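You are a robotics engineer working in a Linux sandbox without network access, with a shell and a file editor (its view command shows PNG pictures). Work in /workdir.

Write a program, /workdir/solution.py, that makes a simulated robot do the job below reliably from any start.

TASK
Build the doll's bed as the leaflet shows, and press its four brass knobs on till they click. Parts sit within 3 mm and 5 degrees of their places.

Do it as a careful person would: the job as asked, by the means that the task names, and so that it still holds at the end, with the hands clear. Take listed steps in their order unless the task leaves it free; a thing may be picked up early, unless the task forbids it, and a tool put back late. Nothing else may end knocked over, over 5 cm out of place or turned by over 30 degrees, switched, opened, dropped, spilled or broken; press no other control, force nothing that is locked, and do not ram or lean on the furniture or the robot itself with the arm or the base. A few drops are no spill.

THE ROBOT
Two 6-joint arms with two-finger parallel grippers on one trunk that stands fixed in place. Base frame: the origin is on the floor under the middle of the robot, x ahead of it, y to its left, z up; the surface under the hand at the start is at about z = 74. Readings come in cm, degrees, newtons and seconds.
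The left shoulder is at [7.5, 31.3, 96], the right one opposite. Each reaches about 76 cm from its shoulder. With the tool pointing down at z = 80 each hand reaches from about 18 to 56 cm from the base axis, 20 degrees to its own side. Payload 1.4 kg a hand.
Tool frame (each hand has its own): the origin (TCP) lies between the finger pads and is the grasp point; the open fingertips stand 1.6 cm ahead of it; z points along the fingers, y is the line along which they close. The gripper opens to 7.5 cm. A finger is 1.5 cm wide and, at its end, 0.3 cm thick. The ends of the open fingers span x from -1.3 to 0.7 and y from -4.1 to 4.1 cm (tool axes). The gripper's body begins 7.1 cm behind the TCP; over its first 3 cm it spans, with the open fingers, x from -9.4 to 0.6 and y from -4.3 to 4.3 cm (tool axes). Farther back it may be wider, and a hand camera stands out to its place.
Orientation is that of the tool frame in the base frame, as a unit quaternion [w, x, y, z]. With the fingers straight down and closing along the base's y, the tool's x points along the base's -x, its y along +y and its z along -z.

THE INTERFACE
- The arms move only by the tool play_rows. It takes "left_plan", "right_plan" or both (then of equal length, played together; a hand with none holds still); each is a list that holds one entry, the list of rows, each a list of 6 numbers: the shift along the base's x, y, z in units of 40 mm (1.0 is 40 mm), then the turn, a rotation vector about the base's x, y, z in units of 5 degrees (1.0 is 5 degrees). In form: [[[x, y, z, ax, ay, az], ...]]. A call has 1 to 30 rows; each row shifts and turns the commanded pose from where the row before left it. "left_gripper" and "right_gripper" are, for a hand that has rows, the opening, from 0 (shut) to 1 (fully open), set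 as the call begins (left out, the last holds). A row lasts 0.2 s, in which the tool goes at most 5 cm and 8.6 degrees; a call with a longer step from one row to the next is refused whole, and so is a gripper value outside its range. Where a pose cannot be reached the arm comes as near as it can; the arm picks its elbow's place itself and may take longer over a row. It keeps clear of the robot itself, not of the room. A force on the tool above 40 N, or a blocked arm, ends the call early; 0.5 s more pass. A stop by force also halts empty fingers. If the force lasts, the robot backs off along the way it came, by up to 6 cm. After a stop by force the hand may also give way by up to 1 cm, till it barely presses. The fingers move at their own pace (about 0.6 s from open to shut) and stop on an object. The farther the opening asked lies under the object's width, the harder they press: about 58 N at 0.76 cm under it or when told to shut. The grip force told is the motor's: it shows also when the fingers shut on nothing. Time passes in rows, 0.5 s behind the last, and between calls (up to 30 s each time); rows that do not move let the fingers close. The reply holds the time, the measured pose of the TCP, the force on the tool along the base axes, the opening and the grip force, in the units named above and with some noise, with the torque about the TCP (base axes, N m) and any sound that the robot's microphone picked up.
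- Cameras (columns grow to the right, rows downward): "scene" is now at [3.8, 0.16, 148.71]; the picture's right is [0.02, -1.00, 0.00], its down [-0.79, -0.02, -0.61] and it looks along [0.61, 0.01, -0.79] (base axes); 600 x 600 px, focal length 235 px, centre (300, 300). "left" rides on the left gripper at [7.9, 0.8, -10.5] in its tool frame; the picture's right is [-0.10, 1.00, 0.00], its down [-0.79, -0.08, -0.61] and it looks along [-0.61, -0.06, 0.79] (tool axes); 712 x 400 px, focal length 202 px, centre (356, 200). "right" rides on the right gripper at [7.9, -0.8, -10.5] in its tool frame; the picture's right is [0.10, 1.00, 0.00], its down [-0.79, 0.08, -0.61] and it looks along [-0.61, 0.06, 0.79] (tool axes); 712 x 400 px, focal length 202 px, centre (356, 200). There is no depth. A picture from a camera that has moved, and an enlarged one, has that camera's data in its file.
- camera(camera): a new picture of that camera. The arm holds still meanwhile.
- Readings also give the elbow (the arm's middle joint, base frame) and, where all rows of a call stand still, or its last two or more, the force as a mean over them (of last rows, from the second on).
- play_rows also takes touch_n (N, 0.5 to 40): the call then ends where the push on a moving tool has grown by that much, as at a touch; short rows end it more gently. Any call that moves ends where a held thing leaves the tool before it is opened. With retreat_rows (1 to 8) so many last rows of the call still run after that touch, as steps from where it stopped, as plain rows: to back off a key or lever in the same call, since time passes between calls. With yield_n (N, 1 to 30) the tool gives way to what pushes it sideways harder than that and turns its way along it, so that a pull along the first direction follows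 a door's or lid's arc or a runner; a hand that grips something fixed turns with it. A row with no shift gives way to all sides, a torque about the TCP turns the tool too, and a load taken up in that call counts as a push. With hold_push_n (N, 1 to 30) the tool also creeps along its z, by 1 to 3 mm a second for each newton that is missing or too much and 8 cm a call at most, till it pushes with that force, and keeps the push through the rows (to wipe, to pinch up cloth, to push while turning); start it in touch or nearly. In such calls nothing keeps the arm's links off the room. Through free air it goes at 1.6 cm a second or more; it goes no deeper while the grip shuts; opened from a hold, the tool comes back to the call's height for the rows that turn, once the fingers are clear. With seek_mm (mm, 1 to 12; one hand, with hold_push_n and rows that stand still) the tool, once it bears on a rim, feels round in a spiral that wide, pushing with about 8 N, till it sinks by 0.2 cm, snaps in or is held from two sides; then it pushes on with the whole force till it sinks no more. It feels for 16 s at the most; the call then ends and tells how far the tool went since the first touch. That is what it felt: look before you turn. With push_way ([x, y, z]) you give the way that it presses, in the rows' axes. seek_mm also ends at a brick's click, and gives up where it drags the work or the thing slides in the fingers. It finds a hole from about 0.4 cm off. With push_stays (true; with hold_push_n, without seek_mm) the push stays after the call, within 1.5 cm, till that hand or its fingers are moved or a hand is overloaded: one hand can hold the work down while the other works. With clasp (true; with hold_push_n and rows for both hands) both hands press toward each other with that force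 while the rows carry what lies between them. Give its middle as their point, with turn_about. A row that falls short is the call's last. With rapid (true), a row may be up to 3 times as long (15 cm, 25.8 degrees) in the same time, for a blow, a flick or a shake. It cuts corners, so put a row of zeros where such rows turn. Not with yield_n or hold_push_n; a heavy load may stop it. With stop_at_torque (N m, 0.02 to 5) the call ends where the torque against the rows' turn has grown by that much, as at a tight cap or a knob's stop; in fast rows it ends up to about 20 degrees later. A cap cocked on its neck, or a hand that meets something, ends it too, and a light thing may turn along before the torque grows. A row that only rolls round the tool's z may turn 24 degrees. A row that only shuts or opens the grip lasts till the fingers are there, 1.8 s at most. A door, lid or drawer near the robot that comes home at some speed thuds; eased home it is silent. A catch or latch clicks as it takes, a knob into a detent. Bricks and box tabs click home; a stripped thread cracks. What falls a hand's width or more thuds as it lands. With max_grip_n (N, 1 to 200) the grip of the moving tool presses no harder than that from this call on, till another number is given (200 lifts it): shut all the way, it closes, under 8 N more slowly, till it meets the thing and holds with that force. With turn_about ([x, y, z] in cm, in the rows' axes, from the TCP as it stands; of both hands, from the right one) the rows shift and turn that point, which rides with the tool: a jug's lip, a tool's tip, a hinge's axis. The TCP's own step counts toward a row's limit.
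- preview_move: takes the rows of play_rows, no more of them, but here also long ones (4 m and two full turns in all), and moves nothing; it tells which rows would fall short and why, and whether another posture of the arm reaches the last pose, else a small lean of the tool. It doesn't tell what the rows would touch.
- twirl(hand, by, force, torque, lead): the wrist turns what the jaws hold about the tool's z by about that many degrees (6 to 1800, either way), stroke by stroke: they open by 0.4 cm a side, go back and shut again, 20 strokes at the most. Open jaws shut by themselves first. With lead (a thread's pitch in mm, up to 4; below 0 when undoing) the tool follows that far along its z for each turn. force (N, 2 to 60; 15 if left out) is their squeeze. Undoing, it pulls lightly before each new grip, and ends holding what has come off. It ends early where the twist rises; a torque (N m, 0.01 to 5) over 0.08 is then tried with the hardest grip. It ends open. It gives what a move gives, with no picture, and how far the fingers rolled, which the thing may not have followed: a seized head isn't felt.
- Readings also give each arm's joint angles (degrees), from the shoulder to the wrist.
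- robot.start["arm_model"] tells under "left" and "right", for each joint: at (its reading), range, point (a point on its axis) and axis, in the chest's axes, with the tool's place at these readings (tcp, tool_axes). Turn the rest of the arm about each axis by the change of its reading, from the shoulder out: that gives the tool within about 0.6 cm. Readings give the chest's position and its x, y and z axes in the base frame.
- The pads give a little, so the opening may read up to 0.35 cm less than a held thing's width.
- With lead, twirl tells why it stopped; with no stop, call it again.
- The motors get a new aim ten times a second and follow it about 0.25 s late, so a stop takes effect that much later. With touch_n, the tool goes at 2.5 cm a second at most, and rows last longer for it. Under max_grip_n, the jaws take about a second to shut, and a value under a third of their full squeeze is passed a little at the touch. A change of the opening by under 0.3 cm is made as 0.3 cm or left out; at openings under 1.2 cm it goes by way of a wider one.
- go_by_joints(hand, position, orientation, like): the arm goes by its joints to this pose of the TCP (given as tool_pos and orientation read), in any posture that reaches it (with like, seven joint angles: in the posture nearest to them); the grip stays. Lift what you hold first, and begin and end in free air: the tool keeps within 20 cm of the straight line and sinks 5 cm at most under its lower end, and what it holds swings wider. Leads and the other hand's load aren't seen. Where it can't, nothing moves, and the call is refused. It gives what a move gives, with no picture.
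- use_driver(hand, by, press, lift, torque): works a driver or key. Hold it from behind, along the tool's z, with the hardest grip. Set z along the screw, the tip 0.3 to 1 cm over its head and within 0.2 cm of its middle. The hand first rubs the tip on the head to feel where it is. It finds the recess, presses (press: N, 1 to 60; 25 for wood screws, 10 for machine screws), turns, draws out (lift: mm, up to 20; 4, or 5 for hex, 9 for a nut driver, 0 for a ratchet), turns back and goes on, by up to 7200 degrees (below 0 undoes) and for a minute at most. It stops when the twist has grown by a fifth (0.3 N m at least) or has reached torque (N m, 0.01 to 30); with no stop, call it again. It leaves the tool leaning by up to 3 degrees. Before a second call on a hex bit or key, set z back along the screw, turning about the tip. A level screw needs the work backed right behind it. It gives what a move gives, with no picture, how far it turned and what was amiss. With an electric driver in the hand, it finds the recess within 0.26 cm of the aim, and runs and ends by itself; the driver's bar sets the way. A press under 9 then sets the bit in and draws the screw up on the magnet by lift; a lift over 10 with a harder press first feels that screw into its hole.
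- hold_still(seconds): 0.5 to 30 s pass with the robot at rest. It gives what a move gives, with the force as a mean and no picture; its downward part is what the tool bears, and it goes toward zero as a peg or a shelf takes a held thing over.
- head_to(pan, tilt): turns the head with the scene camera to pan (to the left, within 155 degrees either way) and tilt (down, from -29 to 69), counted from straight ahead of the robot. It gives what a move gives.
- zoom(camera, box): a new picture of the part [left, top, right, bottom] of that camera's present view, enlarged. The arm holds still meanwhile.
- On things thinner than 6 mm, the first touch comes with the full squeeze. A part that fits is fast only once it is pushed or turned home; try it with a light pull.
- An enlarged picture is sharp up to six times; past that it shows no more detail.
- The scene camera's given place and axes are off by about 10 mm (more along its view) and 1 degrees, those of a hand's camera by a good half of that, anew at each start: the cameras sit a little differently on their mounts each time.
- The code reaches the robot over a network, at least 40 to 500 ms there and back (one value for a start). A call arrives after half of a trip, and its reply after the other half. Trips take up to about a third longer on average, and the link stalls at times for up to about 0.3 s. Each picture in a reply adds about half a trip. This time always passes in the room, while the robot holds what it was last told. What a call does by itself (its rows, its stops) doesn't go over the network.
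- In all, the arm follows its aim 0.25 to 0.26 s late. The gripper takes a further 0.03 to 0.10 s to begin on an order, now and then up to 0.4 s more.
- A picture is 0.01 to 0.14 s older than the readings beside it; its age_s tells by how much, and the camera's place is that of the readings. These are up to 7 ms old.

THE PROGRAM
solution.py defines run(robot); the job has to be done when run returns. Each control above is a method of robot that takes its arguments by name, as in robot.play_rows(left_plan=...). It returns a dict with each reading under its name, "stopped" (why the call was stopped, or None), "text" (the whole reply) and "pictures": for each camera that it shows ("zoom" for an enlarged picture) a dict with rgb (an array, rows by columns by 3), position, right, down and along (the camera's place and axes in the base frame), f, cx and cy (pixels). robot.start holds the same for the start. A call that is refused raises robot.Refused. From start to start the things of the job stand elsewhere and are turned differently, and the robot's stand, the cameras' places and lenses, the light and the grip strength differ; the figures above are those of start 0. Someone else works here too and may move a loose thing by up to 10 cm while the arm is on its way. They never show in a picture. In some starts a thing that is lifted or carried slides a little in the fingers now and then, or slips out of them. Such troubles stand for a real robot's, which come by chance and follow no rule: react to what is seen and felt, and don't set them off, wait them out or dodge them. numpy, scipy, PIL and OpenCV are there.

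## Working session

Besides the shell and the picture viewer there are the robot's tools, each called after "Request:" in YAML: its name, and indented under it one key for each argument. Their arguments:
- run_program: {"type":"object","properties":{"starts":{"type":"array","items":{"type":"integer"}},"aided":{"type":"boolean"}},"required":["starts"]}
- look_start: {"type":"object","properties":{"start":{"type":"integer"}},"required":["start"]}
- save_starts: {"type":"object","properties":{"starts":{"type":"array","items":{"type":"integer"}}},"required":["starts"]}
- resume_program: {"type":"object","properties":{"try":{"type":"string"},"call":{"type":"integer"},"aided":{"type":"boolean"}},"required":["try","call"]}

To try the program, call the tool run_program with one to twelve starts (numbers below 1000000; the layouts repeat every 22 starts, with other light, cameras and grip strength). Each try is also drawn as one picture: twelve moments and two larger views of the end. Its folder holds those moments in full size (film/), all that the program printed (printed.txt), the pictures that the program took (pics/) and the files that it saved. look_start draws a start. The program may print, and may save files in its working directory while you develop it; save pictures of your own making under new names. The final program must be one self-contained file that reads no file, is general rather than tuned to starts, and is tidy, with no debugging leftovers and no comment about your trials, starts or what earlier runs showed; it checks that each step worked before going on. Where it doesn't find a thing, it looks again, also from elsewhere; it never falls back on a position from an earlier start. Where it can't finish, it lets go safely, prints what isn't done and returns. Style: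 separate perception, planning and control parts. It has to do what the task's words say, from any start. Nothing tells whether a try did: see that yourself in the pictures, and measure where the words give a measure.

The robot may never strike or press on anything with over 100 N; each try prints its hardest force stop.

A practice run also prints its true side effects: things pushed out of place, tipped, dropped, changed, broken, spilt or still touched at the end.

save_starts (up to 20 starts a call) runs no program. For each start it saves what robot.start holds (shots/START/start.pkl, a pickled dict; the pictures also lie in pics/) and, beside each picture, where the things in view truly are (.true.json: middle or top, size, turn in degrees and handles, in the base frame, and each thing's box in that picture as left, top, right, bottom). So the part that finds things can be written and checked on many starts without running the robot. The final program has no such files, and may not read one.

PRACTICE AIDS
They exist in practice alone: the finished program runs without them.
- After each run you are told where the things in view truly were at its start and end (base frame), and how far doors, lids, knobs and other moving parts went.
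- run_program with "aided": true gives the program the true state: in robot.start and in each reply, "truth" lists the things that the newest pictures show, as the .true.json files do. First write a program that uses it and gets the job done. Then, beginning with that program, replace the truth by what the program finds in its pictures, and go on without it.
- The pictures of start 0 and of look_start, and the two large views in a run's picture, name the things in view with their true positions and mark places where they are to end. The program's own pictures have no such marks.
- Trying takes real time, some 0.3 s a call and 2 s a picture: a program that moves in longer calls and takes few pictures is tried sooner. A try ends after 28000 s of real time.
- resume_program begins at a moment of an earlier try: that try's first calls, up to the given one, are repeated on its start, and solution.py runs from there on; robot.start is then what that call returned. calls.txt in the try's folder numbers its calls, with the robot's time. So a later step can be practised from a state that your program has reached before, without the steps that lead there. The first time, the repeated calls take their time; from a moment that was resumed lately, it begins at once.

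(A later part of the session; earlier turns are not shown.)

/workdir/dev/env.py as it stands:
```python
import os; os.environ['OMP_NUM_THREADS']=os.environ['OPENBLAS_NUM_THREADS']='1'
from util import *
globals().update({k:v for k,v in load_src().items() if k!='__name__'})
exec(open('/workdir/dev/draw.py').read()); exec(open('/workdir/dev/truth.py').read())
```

```bash
cd /workdir; awk '$1>=597 && $1<=900' runs/046_start152/log.txt | grep -E "FIT|study off|dip|ENTER|SETBACK|steered|lookout" | cut -c1-200 | sed 's/| tool.*| T(/T(/; s/  */ /g' | head -150
```

```text
 598 782.3 steered 3 [ 0.8 -3.9 2.4 -0. -0.1 0. 0.9 -0.8 0.9]
 602 782.3 FIT#106 v4 q0.82 | bed 0.08,0.1 | tall panel 0.09,1.6 q0.59/400 (40.88,10.04,91.55 y-0.8 t1.6) T(41.04,9.81,74.90 y-0.3 t0.0) S[-0.26 -0.16] 0.3 1.2s
 602 782.3 study off [-0.16 0.16 -0.05 -0.16 0.31 0.22] 
 607 785.8 FIT#107 v4 q0.84 | bed 0.08,0.1 | tall panel 0.14,1.0 q0.72/406 (40.87,9.76,93.71 y-0.2 t0.9) T(41.03,9.83,74.90 y-0.3 t0.0) S[-0.22 -0.2 ] 0.3 1.2s
 612 788.7 FIT#108 v4 q0.84 | bed 0.06,0.1 | tall panel 0.05,1.5 q0.73/399 (40.87,9.76,93.71 y-0.3 t1.1) T(41.03,9.82,74.90 y-0.3 t0.0) S[-0.24 -0.18] 0.2 1.2s
 612 788.7 study off [-0.16 -0.06 2.11 -0.15 -0.07 2.39] 
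 617 792.1 FIT#109 v4 q0.86 | bed 0.06,0.1 | tall panel 0.06,1.6 q0.82/300 (40.83,9.77,92.05 y-0.4 t0.4) T(41.02,9.82,74.90 y-0.3 t0.0) S[-0.26 -0.17] 0.3 1.3s
 617 792.1 study off [-0.19 -0.08 0.54 -0.19 -0.04 0.64] 
 620 798.0 steered 3 [ 0.2 0.9 1.3 -0. 0.4 0. 0.3 -0.6 -0.4]
 622 800.5 steered 2 [-0. 0.9 0.9 -0. 0. 0. 0.1 0.5 -0.4]
 626 800.5 FIT#110 v4 q0.85 | bed 0.07,0.1 | tall panel 0.20,0.5 q0.73/404 (40.92,9.80,91.82 y-0.8 t1.0) T(41.02,9.83,74.90 y-0.3 t0.0) S[-0.25 -0.17] 0.4 1.2s
 626 800.5 study off [-0.1 -0.11 0.25 -0.1 0.04 0.46] 
 630 807.7 steered 4 [ 0.6 -0.4 0.6 -0. -0.7 0. 0.7 -0.3 -0.4]
 634 807.7 FIT#111 v4 q0.84 | bed 0.07,0.1 | tall panel 0.11,1.8 q0.64/409 (40.93,10.14,91.85 y-0.1 t1.0) T(41.02,9.84,74.90 y-0.3 t0.0) S[-0.24 -0.17] 0.4 1.1s
 634 807.7 study off [-0.09 0.33 0.27 -0.09 0.26 0.51] 
 638 814.6 steered 4 [-0.7 0.6 0.2 -0. -0.3 -0. -0.6 0.8 -0.4]
 642 814.6 FIT#112 v4 q0.86 | bed 0.05,0.1 | tall panel 0.10,1.5 q0.82/301 (41.19,9.71,91.84 y-0.2 t0.7) T(41.02,9.83,74.90 y-0.4 t0.0) S[-0.24 -0.15] 0.4 1.1s
 642 814.6 study off [ 0.16 -0.09 0.35 0.16 -0.14 0.41] 
 643 817.9 steered 1 [-0.4 -0.7 0.3 -0. -0.5 0. -0.4 1. 0.1]
 647 817.9 FIT#113 v4 q0.84 | bed 0.07,0.1 | tall panel 0.07,1.4 q0.70/403 (41.11,9.78,91.84 y-0.2 t0.9) T(41.01,9.85,74.90 y-0.3 t0.0) S[-0.26 -0.14] 0.2 1.2s
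 647 817.9 study off [ 0.1 -0.04 0.33 0.1 -0.08 0.43] 
 648 821.2 steered 1 [-0.9 -0.4 0.6 -0. -0.4 0. -0.8 0.2 -0.2]
 652 821.2 FIT#114 v4 q0.83 | bed 0.00,0.1 | tall panel 0.14,1.3 q0.59/402 (40.98,10.03,91.84 y-0.7 t0.5) T(41.04,9.80,74.90 y-0.4 t0.0) S[-0.24 -0.14] 0.4 1.2s
 652 821.2 study off [-0.06 0.19 0.32 -0.06 0.27 0.45] 
 658 830.7 steered 6 [ 0.8 -0.7 0.4 -0. -0.7 0. 0.8 0.9 -0.3]
 662 830.7 FIT#115 v4 q0.84 | bed 0.06,0.0 | tall panel 0.13,1.4 q0.74/406 (41.07,9.74,91.83 y0.3 t1.2) T(41.03,9.81,74.90 y-0.3 t0.0) S[-0.27 -0.15] 0.2 1.4s
 662 830.7 study off [ 0.03 0. 0.3 0.04 -0.16 0.44] 
 667 834.3 FIT#116 v4 q0.83 | bed 0.06,0.1 | tall panel 0.12,0.9 q0.64/399 (40.86,9.58,93.72 y-0.4 t1.2) T(41.05,9.82,74.90 y-0.4 t0.0) S[-0.23 -0.16] 0.3 1.2s
 667 834.3 SETBACK the tall panel doesn't go in
 670 845.8 lookout [-42.41 46.84 63.65 1.69 23.49 64.91]
 673 853.5 FIT#117 v1 q0.77 | tool 0.23,0.7 0.1s
 677 853.5 FIT#118 v4 q0.87 | bed 0.09,0.5 | tall panel 0.30,1.3 q0.89/427 (46.41,-36.54,79.46 y-2.1 t1.3) T(41.04,10.01,74.90 y-0.7 t0.0) S[-0.13 -0.1 ] -0.2 1.3
 677 853.5 study off [-0.81 -0.25 1.6 -0.8 0.12 1.92] 
 682 857.5 FIT#119 v4 q0.87 | bed 0.03,0.0 | tall panel 0.20,1.3 q0.91/417 (46.85,-36.51,78.21 y-0.9 t1.1) T(41.05,10.01,74.90 y-0.7 t0.0) S[-0.12 -0.1 ] -0.2 1.4
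 682 857.5 study off [-0.37 -0.05 0.35 -0.36 -0.01 0.66] 
 684 862.2 steered 2 [ 0.2 -2.3 0.5 -0. -0.1 0. 1.2 -1. 0.8]
 688 867.2 steered 4 [-0.5 -0.8 0.2 -0. 0.1 0. 0.4 -0. -0.1]
 692 867.2 FIT#120 v4 q0.87 | bed 0.03,0.1 | tall panel 0.20,1.3 q0.91/414 (47.45,-36.49,78.10 y-0.6 t0.1) T(41.06,10.03,74.90 y-0.7 t0.0) S[-0.12 -0.1 ] -0.2 1.3
 692 867.2 study off [ 0.23 0.02 0.38 0.23 -0.02 0.41] 
 696 875.1 dip 0.43
 700 875.1 FIT#121 v4 q0.88 | bed 0.02,0.1 | tall panel 0.22,1.4 q0.91/406 (47.65,-36.54,77.76 y-0.6 t0.4) T(41.07,10.02,74.90 y-0.8 t0.0) S[-0.1 -0.09] -0.2 1.
 700 875.1 study off [ 0.43 -0.03 0.01 0.43 -0.06 0.12] 
 701 878.8 dip 0.01
 705 878.8 FIT#122 v4 q0.87 | bed 0.04,0.0 | tall panel 0.21,1.3 q0.91/420 (47.73,-36.56,77.97 y-0.7 t0.1) T(41.06,10.05,74.90 y-0.7 t0.0) S[-0.11 -0.11] -0.2 1.
 705 878.8 study off [ 0.51 -0.06 0.26 0.51 -0.07 0.28] 
 705 878.8 ENTER False
 709 885.9 steered 4 [-1.1 0.8 -0.4 -0. 0.1 -0. -0.4 0.8 -0.4]
 713 885.9 FIT#123 v4 q0.88 | bed 0.02,0.1 | tall panel 0.20,1.3 q0.91/424 (47.58,-36.54,78.22 y-0.6 t0.3) T(41.07,10.04,74.90 y-0.8 t0.0) S[-0.09 -0.1 ] -0.2 1.6
 713 885.9 study off [ 0.36 -0.03 0.56 0.36 -0.07 0.48] 
 714 889.6 steered 1 [-0.4 -0.4 0.2 -0. 0. 0. 0.3 0.1 0. ]
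 718 889.6 FIT#124 v4 q0.87 | bed 0.03,0.0 | tall panel 0.20,1.3 q0.91/418 (47.40,-36.51,78.09 y-0.6 t0.1) T(41.07,10.06,74.90 y-0.8 t0.0) S[-0.1 -0.11] -0.2 1.4
 718 889.6 study off [ 0.18 -0. 0.37 0.18 -0.04 0.4 ] 
 722 897.6 dip 0.43
 726 897.6 FIT#125 v4 q0.87 | bed 0.00,0.1 | tall panel 0.22,1.4 q0.91/415 (47.59,-36.57,77.75 y-0.6 t0.3) T(41.07,10.04,74.90 y-0.7 t0.0) S[-0.1 -0.11] -0.2 1.
 726 897.6 study off [ 0.38 -0.06 0.02 0.38 -0.09 0.09] 
 728 902.7 dip 0.00
 732 902.7 FIT#126 v4 q0.87 | bed 0.03,0.0 | tall panel 0.21,1.4 q0.91/421 (47.73,-36.61,78.04 y-0.7 t0.1) T(41.08,10.05,74.90 y-0.8 t0.0) S[-0.09 -0.11] -0.2 1.
 732 902.7 study off [ 0.52 -0.11 0.35 0.52 -0.13 0.32] 
 732 902.7 ENTER False
 734 907.4 steered 2 [-0.7 -0.2 0.4 -0. 0. 0. 0.5 -0.7 -0.3]
 738 907.4 FIT#127 v4 q0.88 | bed 0.03,0.1 | tall panel 0.21,1.3 q0.91/425 (47.41,-36.52,78.08 y-0.7 t0.3) T(41.08,10.06,74.90 y-0.8 t0.0) S[-0.09 -0.11] -0.2 1.3
 738 907.4 study off [ 0.2 -0.03 0.33 0.2 -0.04 0.43] 
 742 915.3 dip 0.42
 746 915.3 FIT#128 v4 q0.88 | bed 0.01,0.1 | tall panel 0.21,1.3 q0.92/405 (47.63,-36.60,77.75 y-0.7 t0.2) T(41.08,10.04,74.90 y-0.8 t0.0) S[-0.1 -0.1] -0.2 1.4s
 746 915.3 study off [ 0.42 -0.1 0.02 0.42 -0.12 0.08] 
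 748 920.4 dip 0.23
 752 920.4 FIT#129 v4 q0.87 | bed 0.04,0.1 | tall panel 0.21,1.3 q0.90/429 (47.85,-36.68,78.23 y-0.7 t0.5) T(41.06,10.03,74.90 y-0.8 t0.0) S[-0.08 -0.1 ] -0.2 1.
 752 920.4 study off [ 0.63 -0.19 0.6 0.63 -0.19 0.47] 
 752 920.4 ENTER False
 756 927.7 steered 4 [-0.2 4.8 0.1 -0. 0.5 -0. 1.1 2.4 -0.6]
 760 927.7 FIT#130 v4 q0.87 | bed 0.03,0.0 | tall panel 0.20,1.3 q0.91/429 (47.39,-36.72,78.16 y-1.0 t0.3) T(41.07,10.05,74.90 y-0.8 t0.0) S[-0.08 -0.11] -0.2 1.3
 760 927.7 study off [ 0.18 -0.28 0.41 0.18 -0.19 0.51] 
 764 934.8 steered 4 [-0.3 -0.1 -0.2 -0. 0.3 -0. 0.8 -0.5 -0.5]
 768 934.8 FIT#131 v4 q0.88 | bed 0.02,0.0 | tall panel 0.20,1.3 q0.91/424 (47.40,-36.48,78.18 y-0.6 t0.5) T(41.07,10.06,74.90 y-0.8 t0.0) S[-0.09 -0.11] -0.2 1.4
 768 934.8 study off [ 0.18 0.02 0.43 0.18 -0.01 0.52] 
 772 942.8 dip 0.45
 776 942.8 FIT#132 v4 q0.87 | bed 0.01,0.0 | tall panel 0.22,1.4 q0.91/409 (47.74,-36.57,77.75 y-0.7 t0.4) T(41.08,10.05,74.90 y-0.8 t0.0) S[-0.09 -0.11] -0.2 1.
 776 942.8 study off [ 0.52 -0.06 0.01 0.52 -0.08 0.08] 
 777 946.3 dip 0.08
 781 946.3 FIT#133 v4 q0.87 | bed 0.03,0.1 | tall panel 0.21,1.4 q0.91/422 (47.92,-36.61,78.16 y-0.7 t0.4) T(41.07,10.06,74.90 y-0.7 t0.0) S[-0.1 -0.11] -0.2 1.
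 781 946.3 study off [ 0.71 -0.11 0.5 0.71 -0.11 0.42] 
 781 946.3 ENTER False
 786 949.8 FIT#134 v4 q0.88 | bed 0.00,0.1 | tall panel 0.01,0.1 q0.90/417 (48.24,-36.69,80.21 y-0.8 t0.9) T(41.07,10.02,74.90 y-0.9 t0.0) S[-0.04 -0.08] -0.1 1.3s
 786 949.8 SETBACK the tall panel doesn't go back in its holder
 788 959.9 lookout [-42.72 46.85 64.1 1.09 23.25 64.95]
 790 966.6 FIT#135 v1 q0.80 | tool 0.11,0.1 0.1s
 795 967.8 FIT#136 v4 q0.88 | bed 0.10,0.4 | tall panel 0.20,1.1 q0.87/433 (46.91,-36.46,79.59 y-0.4 t0.7) T(41.06,10.04,74.90 y-0.8 t0.0) S[-0.07 -0.11] -0.2 1.3
 795 967.8 study off [-0.31 0.06 1.79 -0.31 -0.02 1.98] 
 800 971.4 FIT#137 v4 q0.88 | bed 0.03,0.0 | tall panel 0.20,1.3 q0.92/431 (46.63,-36.53,78.25 y-1.2 t1.3) T(41.05,10.05,74.90 y-0.8 t0.0) S[-0.09 -0.11] -0.2 1.3
 800 971.4 study off [-0.59 -0.12 0.38 -0.59 0.02 0.72] 
 802 976.1 steered 2 [ 0. 1.9 -1. -0. 0.3 -0. 0.7 1.5 0.2]
 804 978.6 steered 2 [ 0.2 0.5 0.8 -0. 0.2 0. 0.9 0.6 0.5]
 808 978.6 FIT#138 v4 q0.87 | bed 0.02,0.0 | tall panel 0.20,1.3 q0.92/414 (47.33,-36.50,77.98 y-0.6 t0.2) T(41.06,10.05,74.90 y-0.7 t0.0) S[-0.1 -0.11] -0.2 1.2
 808 978.6 study off [ 0.11 -0. 0.25 0.11 -0.03 0.31] 
 812 986.4 dip 0.45
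 816 986.4 FIT#139 v4 q0.88 | bed 0.01,0.1 | tall panel 0.20,1.3 q0.92/403 (47.48,-36.52,77.75 y-0.6 t0.2) T(41.07,10.06,74.90 y-0.7 t0.0) S[-0.12 -0.12] -0.3 1.
 816 986.4 study off [ 0.27 -0.02 0.03 0.27 -0.05 0.07] 
 817 989.9 dip 0.03
 821 989.9 FIT#140 v4 q0.87 | bed 0.02,0.0 | tall panel 0.20,1.3 q0.91/418 (47.62,-36.55,78.08 y-0.6 t0.2) T(41.06,10.06,74.90 y-0.7 t0.0) S[-0.09 -0.11] -0.2 1.
 821 989.9 study off [ 0.4 -0.05 0.4 0.4 -0.08 0.35] 
 821 989.9 ENTER False
 827 999.4 steered 6 [-0.5 -0.7 0.6 -0. 0.1 0. 0.5 0. 0.1]
 831 999.4 FIT#141 v4 q0.87 | bed 0.02,0.0 | tall panel 0.20,1.3 q0.91/416 (47.37,-36.50,78.04 y-0.5 t0.2) T(41.06,10.05,74.90 y-0.7 t0.0) S[-0.09 -0.11] -0.2 1.4
 831 999.4 study off [ 0.15 0.02 0.32 0.15 -0.04 0.36] 
 835 1007.4 dip 0.45
 839 1007.4 FIT#142 v4 q0.88 | bed 0.00,0.0 | tall panel 0.21,1.3 q0.91/416 (47.56,-36.54,77.75 y-0.5 t0.2) T(41.06,10.04,74.90 y-0.7 t0.0) S[-0.09 -0.12] -0.2 1.
 839 1007.4 study off [ 0.35 -0.02 0.02 0.35 -0.08 0.07] 
 840 1011.1 dip 0.28
 844 1011.1 FIT#143 v4 q0.88 | bed 0.02,0.0 | tall panel 0.21,1.4 q0.91/431 (47.81,-36.61,78.35 y-0.6 t0.6) T(41.06,10.04,74.90 y-0.7 t0.0) S[-0.1 -0.11] -0.2 1.
 844 1011.1 study off [ 0.6 -0.09 0.72 0.6 -0.14 0.57] 
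 844 1011.1 ENTER False
 848 1018.1 steered 4 [-0.5 -0. 0.4 -0. 0.1 0. 0.6 0.3 -0.1]
 852 1018.1 FIT#144 v4 q0.88 | bed 0.03,0.0 | tall panel 0.21,1.3 q0.92/420 (47.37,-36.56,78.06 y-0.7 t0.4) T(41.06,10.05,74.90 y-0.7 t0.0) S[-0.09 -0.11] -0.2 1.4
 852 1018.1 study off [ 0.15 -0.06 0.31 0.15 -0.08 0.4 ] 
 856 1026.1 dip 0.44
 860 1026.1 FIT#145 v4 q0.88 | bed 0.02,0.1 | tall panel 0.21,1.3 q0.92/401 (47.60,-36.60,77.74 y-0.6 t0.2) T(41.08,10.05,74.90 y-0.7 t0.0) S[-0.11 -0.11] -0.2 1.
 860 1026.1 study off [ 0.39 -0.09 0.01 0.39 -0.12 0.07] 
 861 1029.7 dip 0.19
 865 1029.7 FIT#146 v4 q0.87 | bed 0.04,0.0 | tall panel 0.20,1.3 q0.91/431 (47.80,-36.66,78.23 y-0.7 t0.4) T(41.06,10.06,74.90 y-0.7 t0.0) S[-0.11 -0.11] -0.2 1.
 865 1029.7 study off [ 0.59 -0.15 0.59 0.59 -0.17 0.48] 
 865 1029.7 ENTER False
 868 1035.6 steered 3 [-0.8 -0.8 -0. -0. -0.1 -0. 0.4 -0.8 -0.6]
 872 1035.6 FIT#147 v4 q0.88 | bed 0.02,0.0 | tall panel 0.21,1.3 q0.91/432 (47.45,-36.54,78.19 y-0.7 t0.2) T(41.07,10.07,74.90 y-0.7 t0.0) S[-0.13 -0.12] -0.2 1.2
 872 1035.6 study off [ 0.24 -0.05 0.46 0.24 -0.06 0.52] 
 876 1043.5 dip 0.47
 880 1043.5 FIT#148 v4 q0.87 | bed 0.01,0.0 | tall panel 0.22,1.4 q0.91/407 (47.72,-36.61,77.75 y-0.7 t0.3) T(41.07,10.04,74.90 y-0.7 t0.0) S[-0.11 -0.11] -0.2 1.
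 880 1043.5 study off [ 0.5 -0.11 0.01 0.5 -0.12 0.09] 
 881 1047.1 dip 0.13
 885 1047.1 FIT#149 v4 q0.88 | bed 0.03,0.0 | tall panel 0.21,1.4 q0.91/427 (47.92,-36.65,78.18 y-0.7 t0.3) T(41.06,10.05,74.90 y-0.7 t0.0) S[-0.12 -0.12] -0.2 1.
 885 1047.1 study off [ 0.7 -0.15 0.53 0.7 -0.16 0.44] 
 885 1047.1 ENTER False
 890 1050.7 FIT#150 v4 q0.88 | bed 0.00,0.1 | tall panel 0.04,0.3 q0.89/426 (47.92,-36.68,80.12 y-0.7 t0.4) T(41.06,10.04,74.90 y-0.7 t0.0) S[-0.12 -0.11] -0.2 1.4s
 890 1050.7 SETBACK the tall panel doesn't go back in its holder
 892 1060.5 lookout [-42.68 46.87 64.14 0.95 23.31 64.9 ]
 894 1067.3 FIT#151 v1 q0.80 | tool 0.06,0.1 0.1s
 899 1068.4 FIT#152 v4 q0.87 | bed 0.09,0.4 | tall panel 0.21,1.2 q0.88/461 (47.04,-36.49,79.52 y-0.5 t0.1) T(41.06,10.04,74.90 y-0.7 t0.0) S[-0.14 -0.12] -0.3 1.3
 899 1068.4 study off [-0.17 0.03 1.81 -0.17 -0.04 1.83] 
```

```bash
cd /workdir; cat src/b_models.py; cat src/h_drive.py
```

```text
# ======================================================================================
# Models of the parts (x along a part, z up, origin under its middle) and of the bed
# ======================================================================================

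BOARD_HALF, BOARD_THICK, BOARD_RIM = np.array([18.0, 44.0]), 0.9, 0.4
END_SPACING, RAIL_X, RAIL_Z = 27.0, 5.8, 4.43
BAR_BOTTOM, NOTCH_FLOOR, BAR_TOP, PANEL_Z = 3.38, 5.85, 7.35, 7.45
SLAT_PITCH, SLAT_Z, TOOTH, SLOT_FLOOR = 4.8, 6.28, 2.66, 2.4
PEG_X, PEG_HEIGHT, KNOB_MIDDLE = 8.55, 0.7, 1.7
KNOB_BULK = np.array([0, 0, -0.3])
HOLDER_FLOOR, ARCH_HALF = 0.6, 6.7
POST_TOP = {"tall": 16.56, "short": 12.56}
PANELS = {"tall panel": (8.9, 11.1, 3.95), "short panel": (4.9, 6.08, 1.45)}  # shoulder, top, heart's tip


def ring(radius, z, normal, sides=16):
    points = lathe([(radius, z)], sides)
    return [(points[k - 1], points[k], normal) for k in range(sides)]


def end_solid(top):
    notch_in, notch_out = RAIL_X - 0.68, RAIL_X + 0.68
    half = [box(8.0, 9.6, -1.1, 1.1, 1.0, top),
            box(7.4, 8.0, 0.37, 1.1, 1.0, top),
            box(7.4, 8.0, -1.1, -0.37, 1.0, top),
            box(7.4, 8.0, -0.37, 0.37, 1.0, PANEL_Z),
            prism([(-2.6, 0), (2.6, 0), (2.6, 0.45), (1.1, 1), (-1.1, 1), (-2.6, 0.45)], 0, 7.4, 9.6),
            prism([(notch_out, NOTCH_FLOOR), (7.4, NOTCH_FLOOR), (7.4, BAR_TOP), (notch_out + 0.15, BAR_TOP),
                   (notch_out, BAR_TOP - 0.15)], 1, -0.6, 0.6),
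            lathe([(0.3, top), (0.3, top + 0.55), (0.19, top + PEG_HEIGHT)], 16) + (PEG_X, 0, 0)]
    side = [(notch_in, NOTCH_FLOOR), (notch_in, BAR_TOP - 0.15), (notch_in - 0.15, BAR_TOP)]
    bar = [box(-7.4, 7.4, -0.6, 0.6, BAR_BOTTOM, NOTCH_FLOOR),
           prism(side + [(-x, z) for x, z in side], 1, -0.6, 0.6)]
    bulk = mirrored([box(7.4, 9.6, -1.1, 1.1, 0, top), half[4], half[6]])
    return Solid(mirrored(half) + bar, bulk=bulk + [box(-7.4, 7.4, -0.6, 0.6, BAR_BOTTOM, BAR_TOP)])


def rail_solid():
    def tooth(x0, x1, bevel):
        return prism([(x0, 2.4), (x1, 2.4), (x1, 2.85), (x1 - bevel, 3), (x0 + 0.15, 3), (x0, 2.85)],
                     1, -0.6, 0.6)

    half = [box(14.18, 15.2, -0.6, 0.6, 0, 1.5), tooth(1.07, SLAT_PITCH - 1.07, 0.15),
            tooth(SLAT_PITCH + 1.07, 2 * SLAT_PITCH - 1.07, 0.15), tooth(2 * SLAT_PITCH + 1.07, 15.2, 0)]
    return Solid(mirrored(half) + [box(-12.82, 12.82, -0.6, 0.6, 0, 1.5),
                                   box(-15.2, 15.2, -0.6, 0.6, 1.5, 2.4)])


def slat_solid():
    boss = [(-4.92, 0), (4.92, 0), (5.12, 0.3), (5.12, 0.6), (-5.12, 0.6), (-5.12, 0.3)]
    return Solid([box(-7, 7, -1, 1, 0.6, 1.5), prism(boss, 1, -1, 1)])


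def panel_solid(shoulder, top, heart_tip):
    arch = [(ARCH_HALF * np.cos(a), shoulder + (top - shoulder) * np.sin(a))
            for a in np.linspace(0, np.pi, 17)]
    plate = [(-7.7, 0), (7.7, 0), (7.9, 0.25), (7.9, shoulder), (-7.9, shoulder), (-7.9, 0.25)]
    lobe = [(0, 0)] + [(0.72 + 0.85 * np.cos(a), 2.13 + 0.85 * np.sin(a))
                       for a in np.radians(np.linspace(-41, 148, 9))]
    heart = [((sx * a[0], 0.302 * sy, heart_tip + a[1]), (sx * b[0], 0.302 * sy, heart_tip + b[1]),
              (0, sy, 0)) for a, b in zip(lobe, lobe[1:]) for sx in (-1, 1) for sy in (-1, 1)]
    pieces = [prism(plate, 1, -0.3, 0.3), prism(arch, 1, -0.3, 0.3)]
    steps = [box(-x, x, -0.3, 0.3, low, high) for (x, low), (_, high) in zip(arch[:8:2], arch[2::2])]
    return Solid(pieces, heart, bulk=pieces[:1] + steps)


def knob_solid():
    """The knob has its origin in the middle of the ball and its hole toward -z."""
    base = [(0.95, 0), (0.95, 0.4), (0.7, 0.7)]
    ball = [(0.7, 0.7), (1.1, 1.3), (1.1, 2.1), (0.8, 2.6), (0.02, 2.8)]
    return Solid([lathe(profile, 32) - (0, 0, KNOB_MIDDLE) for profile in (base, ball)],
                 ring(0.33, -KNOB_MIDDLE, -EZ) + ring(0.803, 2.603 - KNOB_MIDDLE, EZ, 32), sharp=60)


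def board_solid():
    """The board has its origin in the middle of the felt."""
    (x, y), (a, b) = BOARD_HALF, BOARD_HALF - BOARD_RIM
    felt = [(-a, -b, 0), (a, -b, 0), (a, b, 0), (-a, b, 0)]
    return Solid([box(-x, x, -y, y, -BOARD_THICK, 0)],
                 [(felt[k - 1], felt[k], (0, 0, 1)) for k in range(4)], spacing=0.25)


def holder_solid():
    return Solid(mirrored([box(-5, 5, 2.9, 4.5, 0.6, 2.8)], 1)
                 + [box(-5, 5, -2.1, 2.1, 0.6, 2.8), box(-5, 5, -4.5, 4.5, 0, 0.6)])


SOLIDS = {"tall end": end_solid(POST_TOP["tall"]), "short end": end_solid(POST_TOP["short"]),
          "rail": rail_solid(), "slat": slat_solid(), "knob": knob_solid(),
          **{kind: panel_solid(*heights) for kind, heights in PANELS.items()},
          "holder": holder_solid(), "board": board_solid(),
          "felt": Solid([prism(box(-1, 1, -1, 1, 0, 0)[::2, :2] * (BOARD_HALF - BOARD_RIM), 2, -0.05, 0)],
                        spacing=0.25)}

BARS = ("slat", "rail")
COUNTS = {"tall end": 1, "short end": 1, "tall panel": 1, "short panel": 1, "slat": 5, "rail": 2, "knob": 4}

# The ways in which a part can lie, as turns about its own x axis, the usual one first.
ROLLS = {"end": (0, 90), "panel": (0, 90), "slat": (0, 90, -90, 180), "rail": (0, 90, -90),
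         "knob": (90, 0, 162), "holder": (0,)}


def family(kind):
    return kind.split()[-1]


def nearest_roll(kind, pose):
    return max(ROLLS[family(kind)], key=lambda roll: pose.R[2] @ rot(EX, roll)[2])


def resting(kind, R, x, y, floor):
    """The pose in which a part with these axes rests on a floor, its middle over (x, y)."""
    solid = SOLIDS[kind]
    middle = R @ solid.centre
    return Pose((x - middle[0], y - middle[1], floor - (solid.corners @ R[2]).min()), R)


# ======================================================================================
# Control: driving the soft joints
# ======================================================================================

class Setback(Exception):
    """A step didn't work; the job goes on from what it then finds."""


class Link:
    """The connection to the robot; keeps the newest readings and counts the knobs heard to snap on."""

    def __init__(self, robot):
        self.robot, self.readings, self.clicks = robot, dict(robot.start), 0

    def call(self, name, **arguments):
        try:
            reply = getattr(self.robot, name)(**arguments)
        except self.robot.Refused as refusal:
            raise Setback(f"{name} was refused: {refusal}") from refusal
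        self.readings = {**self.readings, **reply}
        heard = " ".join(line for line in reply["text"].splitlines() if line.startswith("heard"))
        self.clicks += heard.count("snap") + heard.count("click") - heard.count("pop")
        return reply

    def picture(self, camera, box=None):
        if box is None:
            return self.call("camera", camera=camera)["pictures"][camera]
        return self.call("zoom", camera=camera, box=[int(v) for v in box])["pictures"]["zoom"]


def eased(rows):
    """Shares of a way, one for each row, that begin and end slowly."""
    return (1 - np.cos(np.linspace(0, np.pi, max(1, int(np.ceil(rows))) + 1)[1:])) / 2


class Drive:
    """Moves one arm along joint paths.

    A joint moves only when its aim leads it by more than its friction, so the aim runs ahead by
    that much and is put back on the joint at the end, which keeps it from creeping on. Friction
    grows with the load and is uneven, so the leads are corrected by what each move falls short:
    a little for good, and more for as long as the joint stays near that angle.
    """

    FRICTION = np.array([0.6, 0.58, 0.7, 1.6, 1.26, 0.98])
    FRICTION_BY_LOAD = np.array([0, 0.96, 0.45, 0, 0, 0])
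    DROOP = np.array([0, -0.35, -0.25, -0.1, 0, 0])
    SCATTER = np.array([0.1, 0.16, 0.36, 0.24, 0.13, 0.11])
    STIFFNESS = np.array([80, 80, 80, 10, 10, 10])  # N m per radian
    ROW_SHIFT, ROW_TURN = 4.6, 8.0
    OVER_FRICTION = 1.15

    def __init__(self, link, side):
        self.link, self.side = link, side
        self.linkage = Linkage(link.readings["arm_model"][side], link.readings["chest position"])
        self.aim, self.adrift, self.plays = self.q, True, 0
        self.lasting, self.passing, self.learnt_at = np.zeros((2, 6)), np.zeros((2, 6)), self.q

    def reading(self, name):
        return self.link.readings[f"{self.side}_{name}"]

    def _kept(self, q):
        return np.exp(-np.abs(q - self.learnt_at) / 1.5)

    def leads(self, q):
        """By how much the aims have to lead at these angles: forward, and backward."""
        friction = self.FRICTION + self.FRICTION_BY_LOAD * np.abs(np.r_[0, self.linkage.levers(q), 0])
        return self.DROOP + [friction, -friction] + self.lasting + self._kept(q) * self.passing

    def idle(self, q):
        """The aims that leave the joints at rest at these angles."""
        return q + self.DROOP + self.lasting.mean(0)

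    @property
    def q(self):
        """Joint angles, sharpened by the finer reading of the tool's pose."""
        q = self.linkage.from_reading(self.reading("joint angles"))
        w, x, y, z = self.reading("orientation")
        read = Pose(self.reading("tool_pos"), Rotation.from_quat([x, y, z, w]).as_matrix())
        noise = np.r_[np.full(3, 0.012), np.full(3, 0.0009), np.full(6, 0.04)]
        rows = np.vstack([self.linkage.jacobian(q), np.eye(6)]) / noise[:, None]
        miss = np.r_[self.linkage.pose(q).twist_to(read), np.zeros(6)] / noise
        return q + np.linalg.lstsq(rows, miss, rcond=None)[0]

    def anchor(self, q):
        """Sets the aim outright; returns False if the robot refuses that and it stays as it was."""
        pose = self.linkage.pose(q)
        x, y, z, w = Rotation.from_matrix(pose.R).as_quat().tolist()
        self.plays = 0
        try:
            self.link.call("go_by_joints", hand=self.side, position=pose.p.tolist(), orientation=[w, x, y, z],
                           like=[float(angle) for angle in self.reading("joint angles")])
        except Setback:
            return False
        self.aim, self.adrift = np.array(q, float), False
        return True

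    def refresh(self):
        """Rids the aim of the small errors that rows add up to."""
        if self.plays > 15:
            self.anchor(self.idle(self.q))

    def _rows_needed(self, a, b):
        shift, turn = self.linkage.pose(a).gap_to(self.linkage.pose(b))
        return max(shift / self.ROW_SHIFT, turn / self.ROW_TURN, np.abs(b - a).max() / 12)

    def play(self, aims, opening=None, **options):
        """Plays joint aims as rows; returns why the arm stopped short, or None."""
        chain = [self.aim]
        for aim in np.clip(aims, self.linkage.low + 0.3, self.linkage.high - 0.3):
            count = max(1, int(np.ceil(self._rows_needed(chain[-1], aim))))
            chain.extend(np.linspace(chain[-1], aim, count + 1)[1:])
        poses = [self.linkage.pose(aim) for aim in chain]
        twists = np.array([a.twist_to(b) for a, b in zip(poses, poses[1:])])
        rows = np.c_[twists[:, :3] / 4, np.degrees(twists[:, 3:]) / 5]
        if opening is not None:
            options[f"{self.side}_gripper"] = float(np.clip(opening / FULL_OPENING, 0, 1))
        for begin in range(0, len(rows), 30):
            part = rows[begin:begin + 30]
            reply = self.link.call("play_rows", **{f"{self.side}_plan": [part.tolist()]}, **options)
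            self.aim, self.plays = chain[begin + len(part)], self.plays + 1
            if reply["stopped"] or "out of reach" in reply["text"]:
                self.aim, self.adrift = self.q, True
                return reply["stopped"] or "a pose was out of reach"
        return None

    def grip(self, opening):
        return self.play([self.aim], opening)

    def follow(self, path, opening=None, adapt=True):
        """Goes through joint angles, one set for each row."""
        start = turning = self.q
        aims, ways = [], np.zeros(6)
        for q in path:
            moving = np.abs(q - turning) > 0.03
            ways, turning = np.where(moving, np.sign(q - turning), ways), np.where(moving, q, turning)
            aims.append(np.select([ways > 0, ways < 0], list(q + self.leads(q)), self.idle(q)))
        stopped = self.play(aims + aims[-1:] + [self.idle(path[-1])], opening)
        if adapt and not stopped:
            self._adapt(ways, path[-1], np.abs(self.q - start) < 0.08)
        return stopped

    def _adapt(self, ways, goal, stuck):
        short, used = np.clip(goal - self.q, -0.6, 0.6), np.array([ways > 0, ways < 0])
        gain = np.where(stuck, 0.95 * used, 0.6 * used + 0.2 * used[::-1])
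        self.passing = np.clip(self._kept(goal) * self.passing + gain * short, -0.9, 0.9)
        self.lasting = np.clip(self.lasting + 0.06 * used * ~stuck * short, -0.5, 0.5)
        self.learnt_at = goal

    def travel(self, waypoints, opening=None):
        """Goes straight, by the joints, from waypoint to waypoint."""
        if self.adrift:
            self.anchor(self.q - (0, 3, 0, 0, 0, 0))
        legs = zip([self.q] + waypoints, waypoints)
        path = [a + share * (b - a) for a, b in legs for share in eased(self._rows_needed(a, b) / 0.62)]
        stopped = self.follow(path, opening)
        if not stopped:
            self.refresh()
        return stopped

    def bearing(self, q, force, torque):
        """The aims with which the tool, held at these angles, exerts a force and a torque."""
        torques = np.degrees(np.r_[force / 100, torque] @ self.linkage.jacobian(q))
        return self.idle(q) + np.degrees(torques / self.STIFFNESS)

    def _push(self, aims, newtons, **options):
        """Plays the aims of a push; returns whether the robot has given it up."""
        stopped = self.play(aims, **options)
        if self.reading("contact_force")[2] < newtons - 13:  # under the load the robot has dropped the aim
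            self.aim, stopped = self.q, True
        return bool(stopped)

    def _ease_off(self):
        if not self.anchor(self.idle(self.q)):
            self.play([self.idle(self.q)])

    def bear_down(self, forces, surges, rocking):
        """Pushes down with one force after another till a click is heard, then eases off.

        A push that is a little askew jams, so meanwhile the tool rocks with a torque that goes round.
        The arm keeps up the greatest forces only for a moment, so those come last, as single surges.
        """
        q, clicks = self.q, self.link.clicks
        torques = [rot(EZ, 60 * k) @ rocking + 0.4 * (-1) ** k * EZ for k in range(6)] + [np.zeros(3)]
        stopped = self.play([self.bearing(q, -forces[0] * EZ, torques[-1])])
        for newtons in forces:
            if stopped or self.link.clicks > clicks:
                break
            aims = [self.bearing(q, -self.OVER_FRICTION * newtons * EZ, torque) for torque in torques]
            stopped = self._push(np.repeat(aims, 2, 0), newtons, hold_push_n=newtons, push_way=[0, 0, -1])
        for newtons in surges:
            if self.link.clicks > clicks:
                break
            self._ease_off()
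            self._push([self.bearing(q, -newtons * EZ, torques[-1])], newtons)
        self._ease_off()
```

```bash
cd /workdir; cat dev/rp.py | head -80; python dev/rp.py 046_start152 90 | tail -5
```

```text
import sys; sys.path.insert(0,'/workdir/dev')
from env import *
exec(open('/workdir/dev/state.py').read())
class Run:
    def __init__(s,name):
        s.d='/workdir/runs/'+name; s.st=pickle.load(open(s.d+'/start.pkl','rb')); s.R=records(s.d); s.job=Job(FakeRobot(s.st)); s.W=s.job.world
        s.files=[f for f in sorted(glob.glob(s.d+'/pics/*.png'),key=lambda f:int(os.path.basename(f).split('_')[0])) if not os.path.basename(f).startswith('000')]
        s.cams={'scene':s.W.scene,**{a.side:a.camera for a in s.W.arms}}; s.fits={r['k']:r for r in s.R if r['t']=='fit'}
    def view(s,cam,i,meta=None): return View({**load_pic(s.files[i]),**(meta or {})},s.cams[cam])
    def at(s,k,when='before'):
        r=s.fits[k]; restore(s.job,r[when]); W=s.W; arm={a.side:a for a in W.arms}.get(r['arm'])
        return [s.view(*v) for v in r['views'] if v[1] is not None],arm,{(W.bed if t=='bed' else W.parts[t]):b for t,b in r['suspects'].items() if t is not None and when=='before'}
    def draw(s,V,scale=1): return [overlay(v,s.W.things+[s.W.board],s.W.screens,4,scale) for v in V]
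if __name__=='__main__':
    r=Run(sys.argv[1]); ims=[]
    for k in sys.argv[2:]:
        k,*sel=k.split(':'); V,a,S=r.at(int(k.rstrip('b')),'before' if k[-1]=='b' else 'after'); ims+=r.draw([V[int(i)] for i in sel] if sel else V)
    sheet(ims,2 if len(ims)!=3 else 3,'/tmp/l.png')
```

```bash
cd /workdir; cat src/e_world.py
```

```text
# ======================================================================================
# Perception: the model of the world, kept up to date by looks
# ======================================================================================

class ArmModel:
    """Where one arm, its fingers and its camera truly stand."""

    def __init__(self, drive, picture):
        self.drive, self.side, self.linkage = drive, drive.side, drive.linkage
        self.calibration = Calibration(self.linkage)
        self.tool = Frame(self.linkage.pose(drive.q))
        self.camera = Frame(self.tool.pose.inv @ camera_pose(picture), self.tool)
        self.fingers = {s: Frame(Pose(), self.tool, solid) for s, solid in FINGER_SOLIDS.items()}
        self.links = {k: Frame(Pose(), None, solid) for k, solid in LINK_SCREENS.items()}
        self.bodies = [*self.fingers.values(), *self.links.values(),
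                       *(Frame(Pose(), self.fingers[s], solid) for s, solid in FINGER_FEET.items()),
                       Frame(Pose(), self.tool, PALM), Frame(Pose(), self.tool, CAMERA_MOUNT)]
        self.update()

    def update(self):
        self.q, self.opening = self.drive.q, self.drive.reading("width")
        places, axes = self.calibration.chain(self.q)
        self.tool.local = Pose(places[-1], axes[-1])
        for k, link in self.links.items():
            link.local = Pose(places[k], axes[k])
        for side, finger in self.fingers.items():
            finger.local = Pose((0, side * self.opening / 2, 0))

    def fit_camera(self, pictures):
        """Finds how the camera sits on the hand from the open fingers in its pictures."""
        views = [View(picture, self.camera) for picture in pictures]
        fit = Fit(views, self.fingers.values(), {self.camera: freedom(0.6, 0.4)}, spacing=5)
        fit.search()
        fit.refine((5, 3, 2))


class World:
    """The board, the parts, the arms and the cameras. Places count from the board as first seen."""

    BOARD_LEVEL = 74.9
    WORK_AREA = box(-25, 23, -56, 62, -1, 5)
    BED_ROOM = box(-10, 10, -16, 16, 0, 14)
    POOR, FAIR = 0.35, 0.68

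    def __init__(self, link, drives):
        self.link = link
        self.start_pictures = link.readings["pictures"]
        self.arms = [ArmModel(drive, self.start_pictures[drive.side]) for drive in drives]
        self.scene = Frame(camera_pose(self.start_pictures["scene"]))
        cameras = {"scene": self.scene, **{arm.side: arm.camera for arm in self.arms}}
        self.wide = {name: View(self.start_pictures[name], camera) for name, camera in cameras.items()}
        self.board = Frame(Pose(), None, SOLIDS["board"])
        self.bed = Frame(Pose())
        self.parts, self.holder, self.felt = [], None, {}

    def update(self):
        for arm in self.arms:
            arm.update()

    @property
    def things(self):
        return self.parts + [self.holder] * (self.holder is not None)

    @property
    def screens(self):
        return [body for arm in self.arms for body in arm.bodies]

    def loose(self, kind=None):
        return [part for part in self.parts if part.slot is None and kind in (None, part.kind)]

    def missing(self, kind):
        return COUNTS[kind] - sum(part.kind == kind for part in self.parts)

    def off_felt(self, part):
        return bool(part.corners()[:, 2].min() < self.BOARD_LEVEL - 0.5)

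    def held(self, body):
        return any(body.rides_on(arm.tool) for arm in self.arms)

    def forget(self, part):
        self.parts.remove(part)
        if part.slot:
            part.slot.part = None

    # ---- pictures ---------------------------------------------------------------------

    def _window(self, name, points, most):
        """The part of a camera's picture that holds these points; None where it is most of it."""
        wide = self.wide[name]
        points = points[wide.shows(points, -60)]
        if not len(points):
            return None
        pixels = np.clip(wide.project(points)[0], 0, wide.size)
        half = max(np.max(np.ptp(pixels, axis=0) / wide.size), 1 / most) * wide.size / 2
        middle = np.clip((pixels.min(0) + pixels.max(0)) / 2, half, wide.size - half)
        return np.r_[middle - half, middle + half] if half[0] < 0.4 * wide.size[0] else None

    def scene_view(self, points):
        return View(self.link.picture("scene", self._window("scene", points, 6)), self.scene)

    def hand_view(self, arm, points=np.zeros((0, 3))):
        self.update()
        return View(self.link.picture(arm.side, self._window(arm.side, points, 3.5)), arm.camera)

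    def overview(self, wide):
        """The whole work area, put together from enlargements of the scene camera."""
        strips = [self.board.pose(box(-25, 23, y, y + 43, -1, 5)) for y in (-57, -19, 19)]
        return mosaic([wide] + [self.link.picture("scene", self._window("scene", strip, 6)) for strip in strips],
                      self.scene)

    # ---- finding ----------------------------------------------------------------------

    def first_survey(self):
        """Finds the board, fits the scene camera to it, and finds the parts."""
        wide = self.link.picture("scene")
        green = green_view(wide, self.scene)
        self.board.local = guess_board(green, self.BOARD_LEVEL)
        free = {self.board: on_table(1.5, 1.5), self.scene: freedom((0, 0, 1.2), 1.0)}
        fit = Fit([green], [Frame(Pose(), self.board, SOLIDS["felt"])], free)
        fit.search()
        fit.refine((4, 3))
        view = self.overview(wide)
        if Fit([view], [self.board], free).refine((8, 5, 3)).quality() < 0.5:
            return False
        self.find_missing(view)
        for end in self.loose("tall end"):
            end.local = nearest_twin(end.kind, end.pose, self.board.pose)
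        free = {thing: thing.doubt for thing in self.things}
        Fit([view], self.things + [self.board], {**free, self.scene: freedom(0.3, 0.2)}, self.screens).refine()
        return True

    def survey(self):
        """Checks everything in an overview, and looks for the parts that aren't where they were."""
        view = self.overview(self.link.picture("scene"))
        self._follow_board(view)
        for end in [part for part in self.parts if part.slot and part.family == "end"]:
            self._follow_end(end, view)
        for part in self._strays(self.fit([view], {self.bed: on_table(0.1, 0.3)}), 10):
            self.forget(part)
        self.find_missing(view, every_way=True)

    def _follow_board(self, view):
        """If the board has slid, so has what lies on it."""
        self.update()
        before = self.board.pose
        fit = Fit([view], [self.board], {self.board: on_table(0.5, 0.7)}, self.things + self.screens)
        fit.search()
        if fit.refine().quality() < 0.5 or max(before.gap_to(self.board.pose)) < 0.2:
            fit.undo()
        for frame in self.things + [self.bed]:
            if frame.parent is None and floor_at(self.board, *frame.pose.p[:2]) == self.BOARD_LEVEL:
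                frame.local = self.board.pose @ before.inv @ frame.local

    def _follow_end(self, end, view):
        """Looks for an end of the bed ever farther from where it stood; if it is gone, forgets it."""
        bodies, screens = [part for part in self.parts if part.rides_on(end)], self.things + self.screens
        as_known = Fit([view], bodies, {end: end.doubt}, screens).refine()
        as_known.undo()
        if as_known.seen(end) < 40 or as_known.quality(end) > 0.7:
            return
        for shift, turn in ((0.4, 1.5), (1.5, 5), (4, 12)):
            fit = Fit([view], bodies, {end: on_table(shift, turn)}, screens)
            fit.search()
            if fit.refine().quality(end) > 0.7:
                return
            fit.undo()
        if as_known.quality(end) < 0.3:
            self.forget(end)

    def _strays(self, fit, points):
        """The loose parts that should show in a fit's views but don't."""
        return [part for part in self.loose()
                if part.parent is None and fit.seen(part) >= points and fit.quality(part) < self.POOR]

    def _finder(self, view):
        if view.camera not in self.felt:
            self.felt[view.camera] = felt_colour(view, self.board)
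        return Finder(view, self.board, self.things + self.screens, self.felt[view.camera])

    def find_missing(self, view, every_way=False):
        """Looks through one view for the parts whose places aren't known."""
        self.update()
        finder = self._finder(view)
        if not any(map(self.missing, COUNTS)) and self.holder:
            return
        low, high = self.WORK_AREA[0], self.WORK_AREA[-1]
        places = self.board.pose(np.mgrid[low[0]:high[0]:0.55, low[1]:high[1]:0.55, 0:1].reshape(3, -1).T)
        places = places[view.shows(places, -20)][:, :2]
        for usual in (True, False) if every_way else (True,):
            for kind in filter(self.missing, COUNTS):
                rolls = ROLLS[family(kind)][:1] if usual else ROLLS[family(kind)][1:2]
                if usual or kind != "knob":
                    self.parts += finder.find(kind, self.missing(kind), places, rolls)
        panels = [part.pose for part in self.loose() if part.family == "panel" and part.pose.tilt < 20]
        if self.holder is None and len(panels) == 2:
            middle = (panels[0].p + panels[1].p) / 2
            self.holder = Part("holder", flat_pose(*middle[:2], self.board.pose.p[2], panels[0].yaw))

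    # ---- tracking ---------------------------------------------------------------------

    def _overlay(self, views, things, free, arms, suspects, leeway=1):
        """Searches for each hand, then for each suspect, and refines all together."""
        free = {**free, **{arm.tool: arm.calibration.doubt(arm.q) * leeway for arm in arms}}
        fit = Fit(views, things + [self.board], free, self.things + self.screens)
        for arm in arms:
            fit.search_for(arm.tool, [body for body in fit.bodies if not self.held(body)],
                           [view for view in views if view.camera is arm.camera])
        starts = [fit.x.copy()]
        for frame in suspects:
            fit.search_for(frame, [thing for thing in things if thing.rides_on(frame)])
            starts.append(fit.x.copy())
        return fit.refine_best(starts, (7, 4, 3))

    def fit(self, views, suspects=None):
        """Fits the model to new views, and teaches the arms' calibrations by it.

        `suspects` are frames that may be off by more than usual. The bed keeps its shape
        unless it is one of them, and a loose thing keeps its place unless it fits well.
        """
        self.update()
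        suspects = suspects or {}
        for part in self.parts:
            if part.slot and part.family != "end" and not self.held(part):
                part.place(nearest_twin(part.kind, part.slot.pose, part.pose), part.parent)
        arms = [arm for arm in self.arms if any(view.camera is arm.camera for view in views)]
        things = [thing for thing in self.things if thing in suspects or not self.held(thing) and any(
            view.shows(thing.pose(thing.solid.balls[:, :3])).any() for view in views)]
        free = {thing: thing.doubt for thing in things if thing.slot is None or self.bed in suspects}
        free.update({self.bed: on_table(0.1, 0.3), self.scene: freedom(0.06, 0.04), **suspects})
        scene, fit = self.scene.local, self._overlay(views, things, free, arms, suspects)
        if arms and fit.quality() < self.FAIR:
            found = fit.x
            fit.undo()
            wider = self._overlay(views, things, free, arms, suspects, leeway=3)
            if wider.quality() > max(fit.quality() + 0.08, 0.55):
                fit = wider
            else:
                fit.set(found)
        if fit.quality() < self.POOR:
            fit.undo()
        else:
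            for arm in arms:
                arm.calibration.learn(arm.q, arm.tool.pose, fit.spread(arm.tool))
        for thing in things:
            if thing.slot is None and thing not in suspects and fit.quality(thing) < self.FAIR:
                thing.local = fit.start[thing]
        self.scene.local = scene
        self.update()
        return fit

    def look(self, arm, suspects=None):
        """Fits the model to a hand's picture, and has a survey settle what doesn't fit."""
        view = self.hand_view(arm)
        if self._strays(self.fit([view], suspects), 30):
            self.survey()
        return view

    def study(self, arm, focus, suspects=None):
        """Looks closely at points of the bed: from the hand, the head, and the other hand if it keeps watch."""
        views = [self.hand_view(arm), self.scene_view(np.vstack([focus, self.bed.pose(self.BED_ROOM)]))]
        for other in self.arms:
            about = (focus[:, None] + box(-1, 1, -1, 1, -1, 1) * (2 if other is arm else 5)).reshape(-1, 3)
            if (self._window(arm.side, about, 3.5) is not None if other is arm
                    else self.wide[other.side].shows(focus, 20).all()):
                views.append(self.hand_view(other, about))
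        return self.fit(views, {self.bed: on_table(0.2, 0.6), **(suspects or {})})

    def inspect(self, part, arm):
        """Looks from a hand how a loose part lies; returns whether it is still there."""
        about = part.corners(2.5)
        self.parts.remove(part)
        views = [self.hand_view(arm)]
        self.fit(views)
        views += [self.hand_view(arm, about)] if part.kind == "knob" else []
        finder = self._finder(views[-1])
        as_known, afresh = finder.weigh(part.kind, part.pose), finder.identify(part.kind, part.pose)
        merit, pose = afresh if afresh[0] > as_known[0] + 0.04 * (part.kind != "knob") else as_known
        if merit < 0.5:
            self.find_missing(views[0])
            return False
        part.local, tilting = pose, on_edge(part.kind, pose, self.board)
        views += [self.scene_view(about)] if tilting else []
        Fit(views, [part], {part: looseness(part.kind, pose, tilting)}, self.things + self.screens, 5).refine((7, 4, 3))
        part.set_loose(grounded(part.pose, self.board, arm.camera) if tilting and part.kind == "knob" else part.pose)
        self.parts.append(part)
        return True

    def slippage(self, part, fit):
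        """Where a held bar fits badly, looks for it all along its length; returns how far off it was."""
        if fit.quality(part) > 0.77:
            return 0.0
        views, found, rivals = fit.views + [self.scene_view(part.corners(6))], part.local, []
        for along in np.arange(-7, 8) * 0.12 * part.solid.high[0]:
            part.local = found @ Pose(EX * along)
            rival = Fit(views, [part], {part: part.doubt * (2 if along else 0.2)}, self.things + self.screens)
            rival.search(tries=900)
            rivals.append((rival.refine().quality() + 0.06 * (along == 0) - 0.004 * abs(along), part.local))
        part.local = max(rivals, key=first)[1]
        return found.gap_to(part.local)[0]

    def find_in_hand(self, part, arm):
        """Looks how a part that has shifted in the fingers is held now."""
        views, before, rivals = [self.hand_view(arm), self.scene_view(part.corners(6))], part.local, []
        for leeway in (2, 4, 8):
            part.local = before
            rival = Fit(views, [part], {part: freedom(0.3, 3) * leeway}, self.things + self.screens)
            rival.search(tries=3000)
            rivals.append((rival.refine().quality() - 0.01 * leeway, part.local))
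        part.local = max(rivals, key=first)[1]

    def confirm(self, part, slot, arm):
        """Looks whether a part that was let go sits in its slot; if so, it joins the bed."""
        on_end = part.family in ("panel", "knob")
        part.place(part.pose, slot.supports[0].part if on_end else self.bed)
        part.slot = slot.part = None
        tilt = 6 if part.kind == "knob" else np.degrees(0.7 / part.solid.radius)
        leeway = on_table(0.3, 2) if part.family == "end" else freedom((0.15, 0.15, 0.5), (tilt, tilt, tilt / 3))
        dragged = {support.part: on_table(0.15, 1) for support in slot.supports if part.kind == "rail"}
        fit = self.study(arm, part.corners(), {part: leeway, **dragged})
        quality, stances = fit.quality(part), slot.stances(part.pose)
        if len(stances) > 1 or not slot.holds(part.pose) and part.family != "end":
            rivals = []
            for pose in [part.pose] + stances:
                part.place(pose, part.parent)
                rival = Fit(fit.views, [part], {part: leeway * 0.15}, self.things + self.screens).refine((4, 3))
                rivals.append((rival.quality() + 0.08 * (pose in stances), part.local))
            quality, part.local = max(rivals, key=first)
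        if quality < 0.6 or not slot.holds(part.pose):
            part.set_loose(part.pose)
            return False
        part.place(nearest_twin(part.kind, part.pose, slot.pose), part.parent)
        part.slot, slot.part = slot, part
        part.doubt = on_table(0.1, 0.35) if part.family == "end" else freedom(0.06, np.degrees(0.05 / part.solid.radius))
        return True
```

```bash
cd /workdir; python dev/rp.py 046_start152 90 | tail -5; python -c "
from PIL import Image; print(Image.open('/tmp/l.png').size)"
```

```text
(1424, 1200)
```

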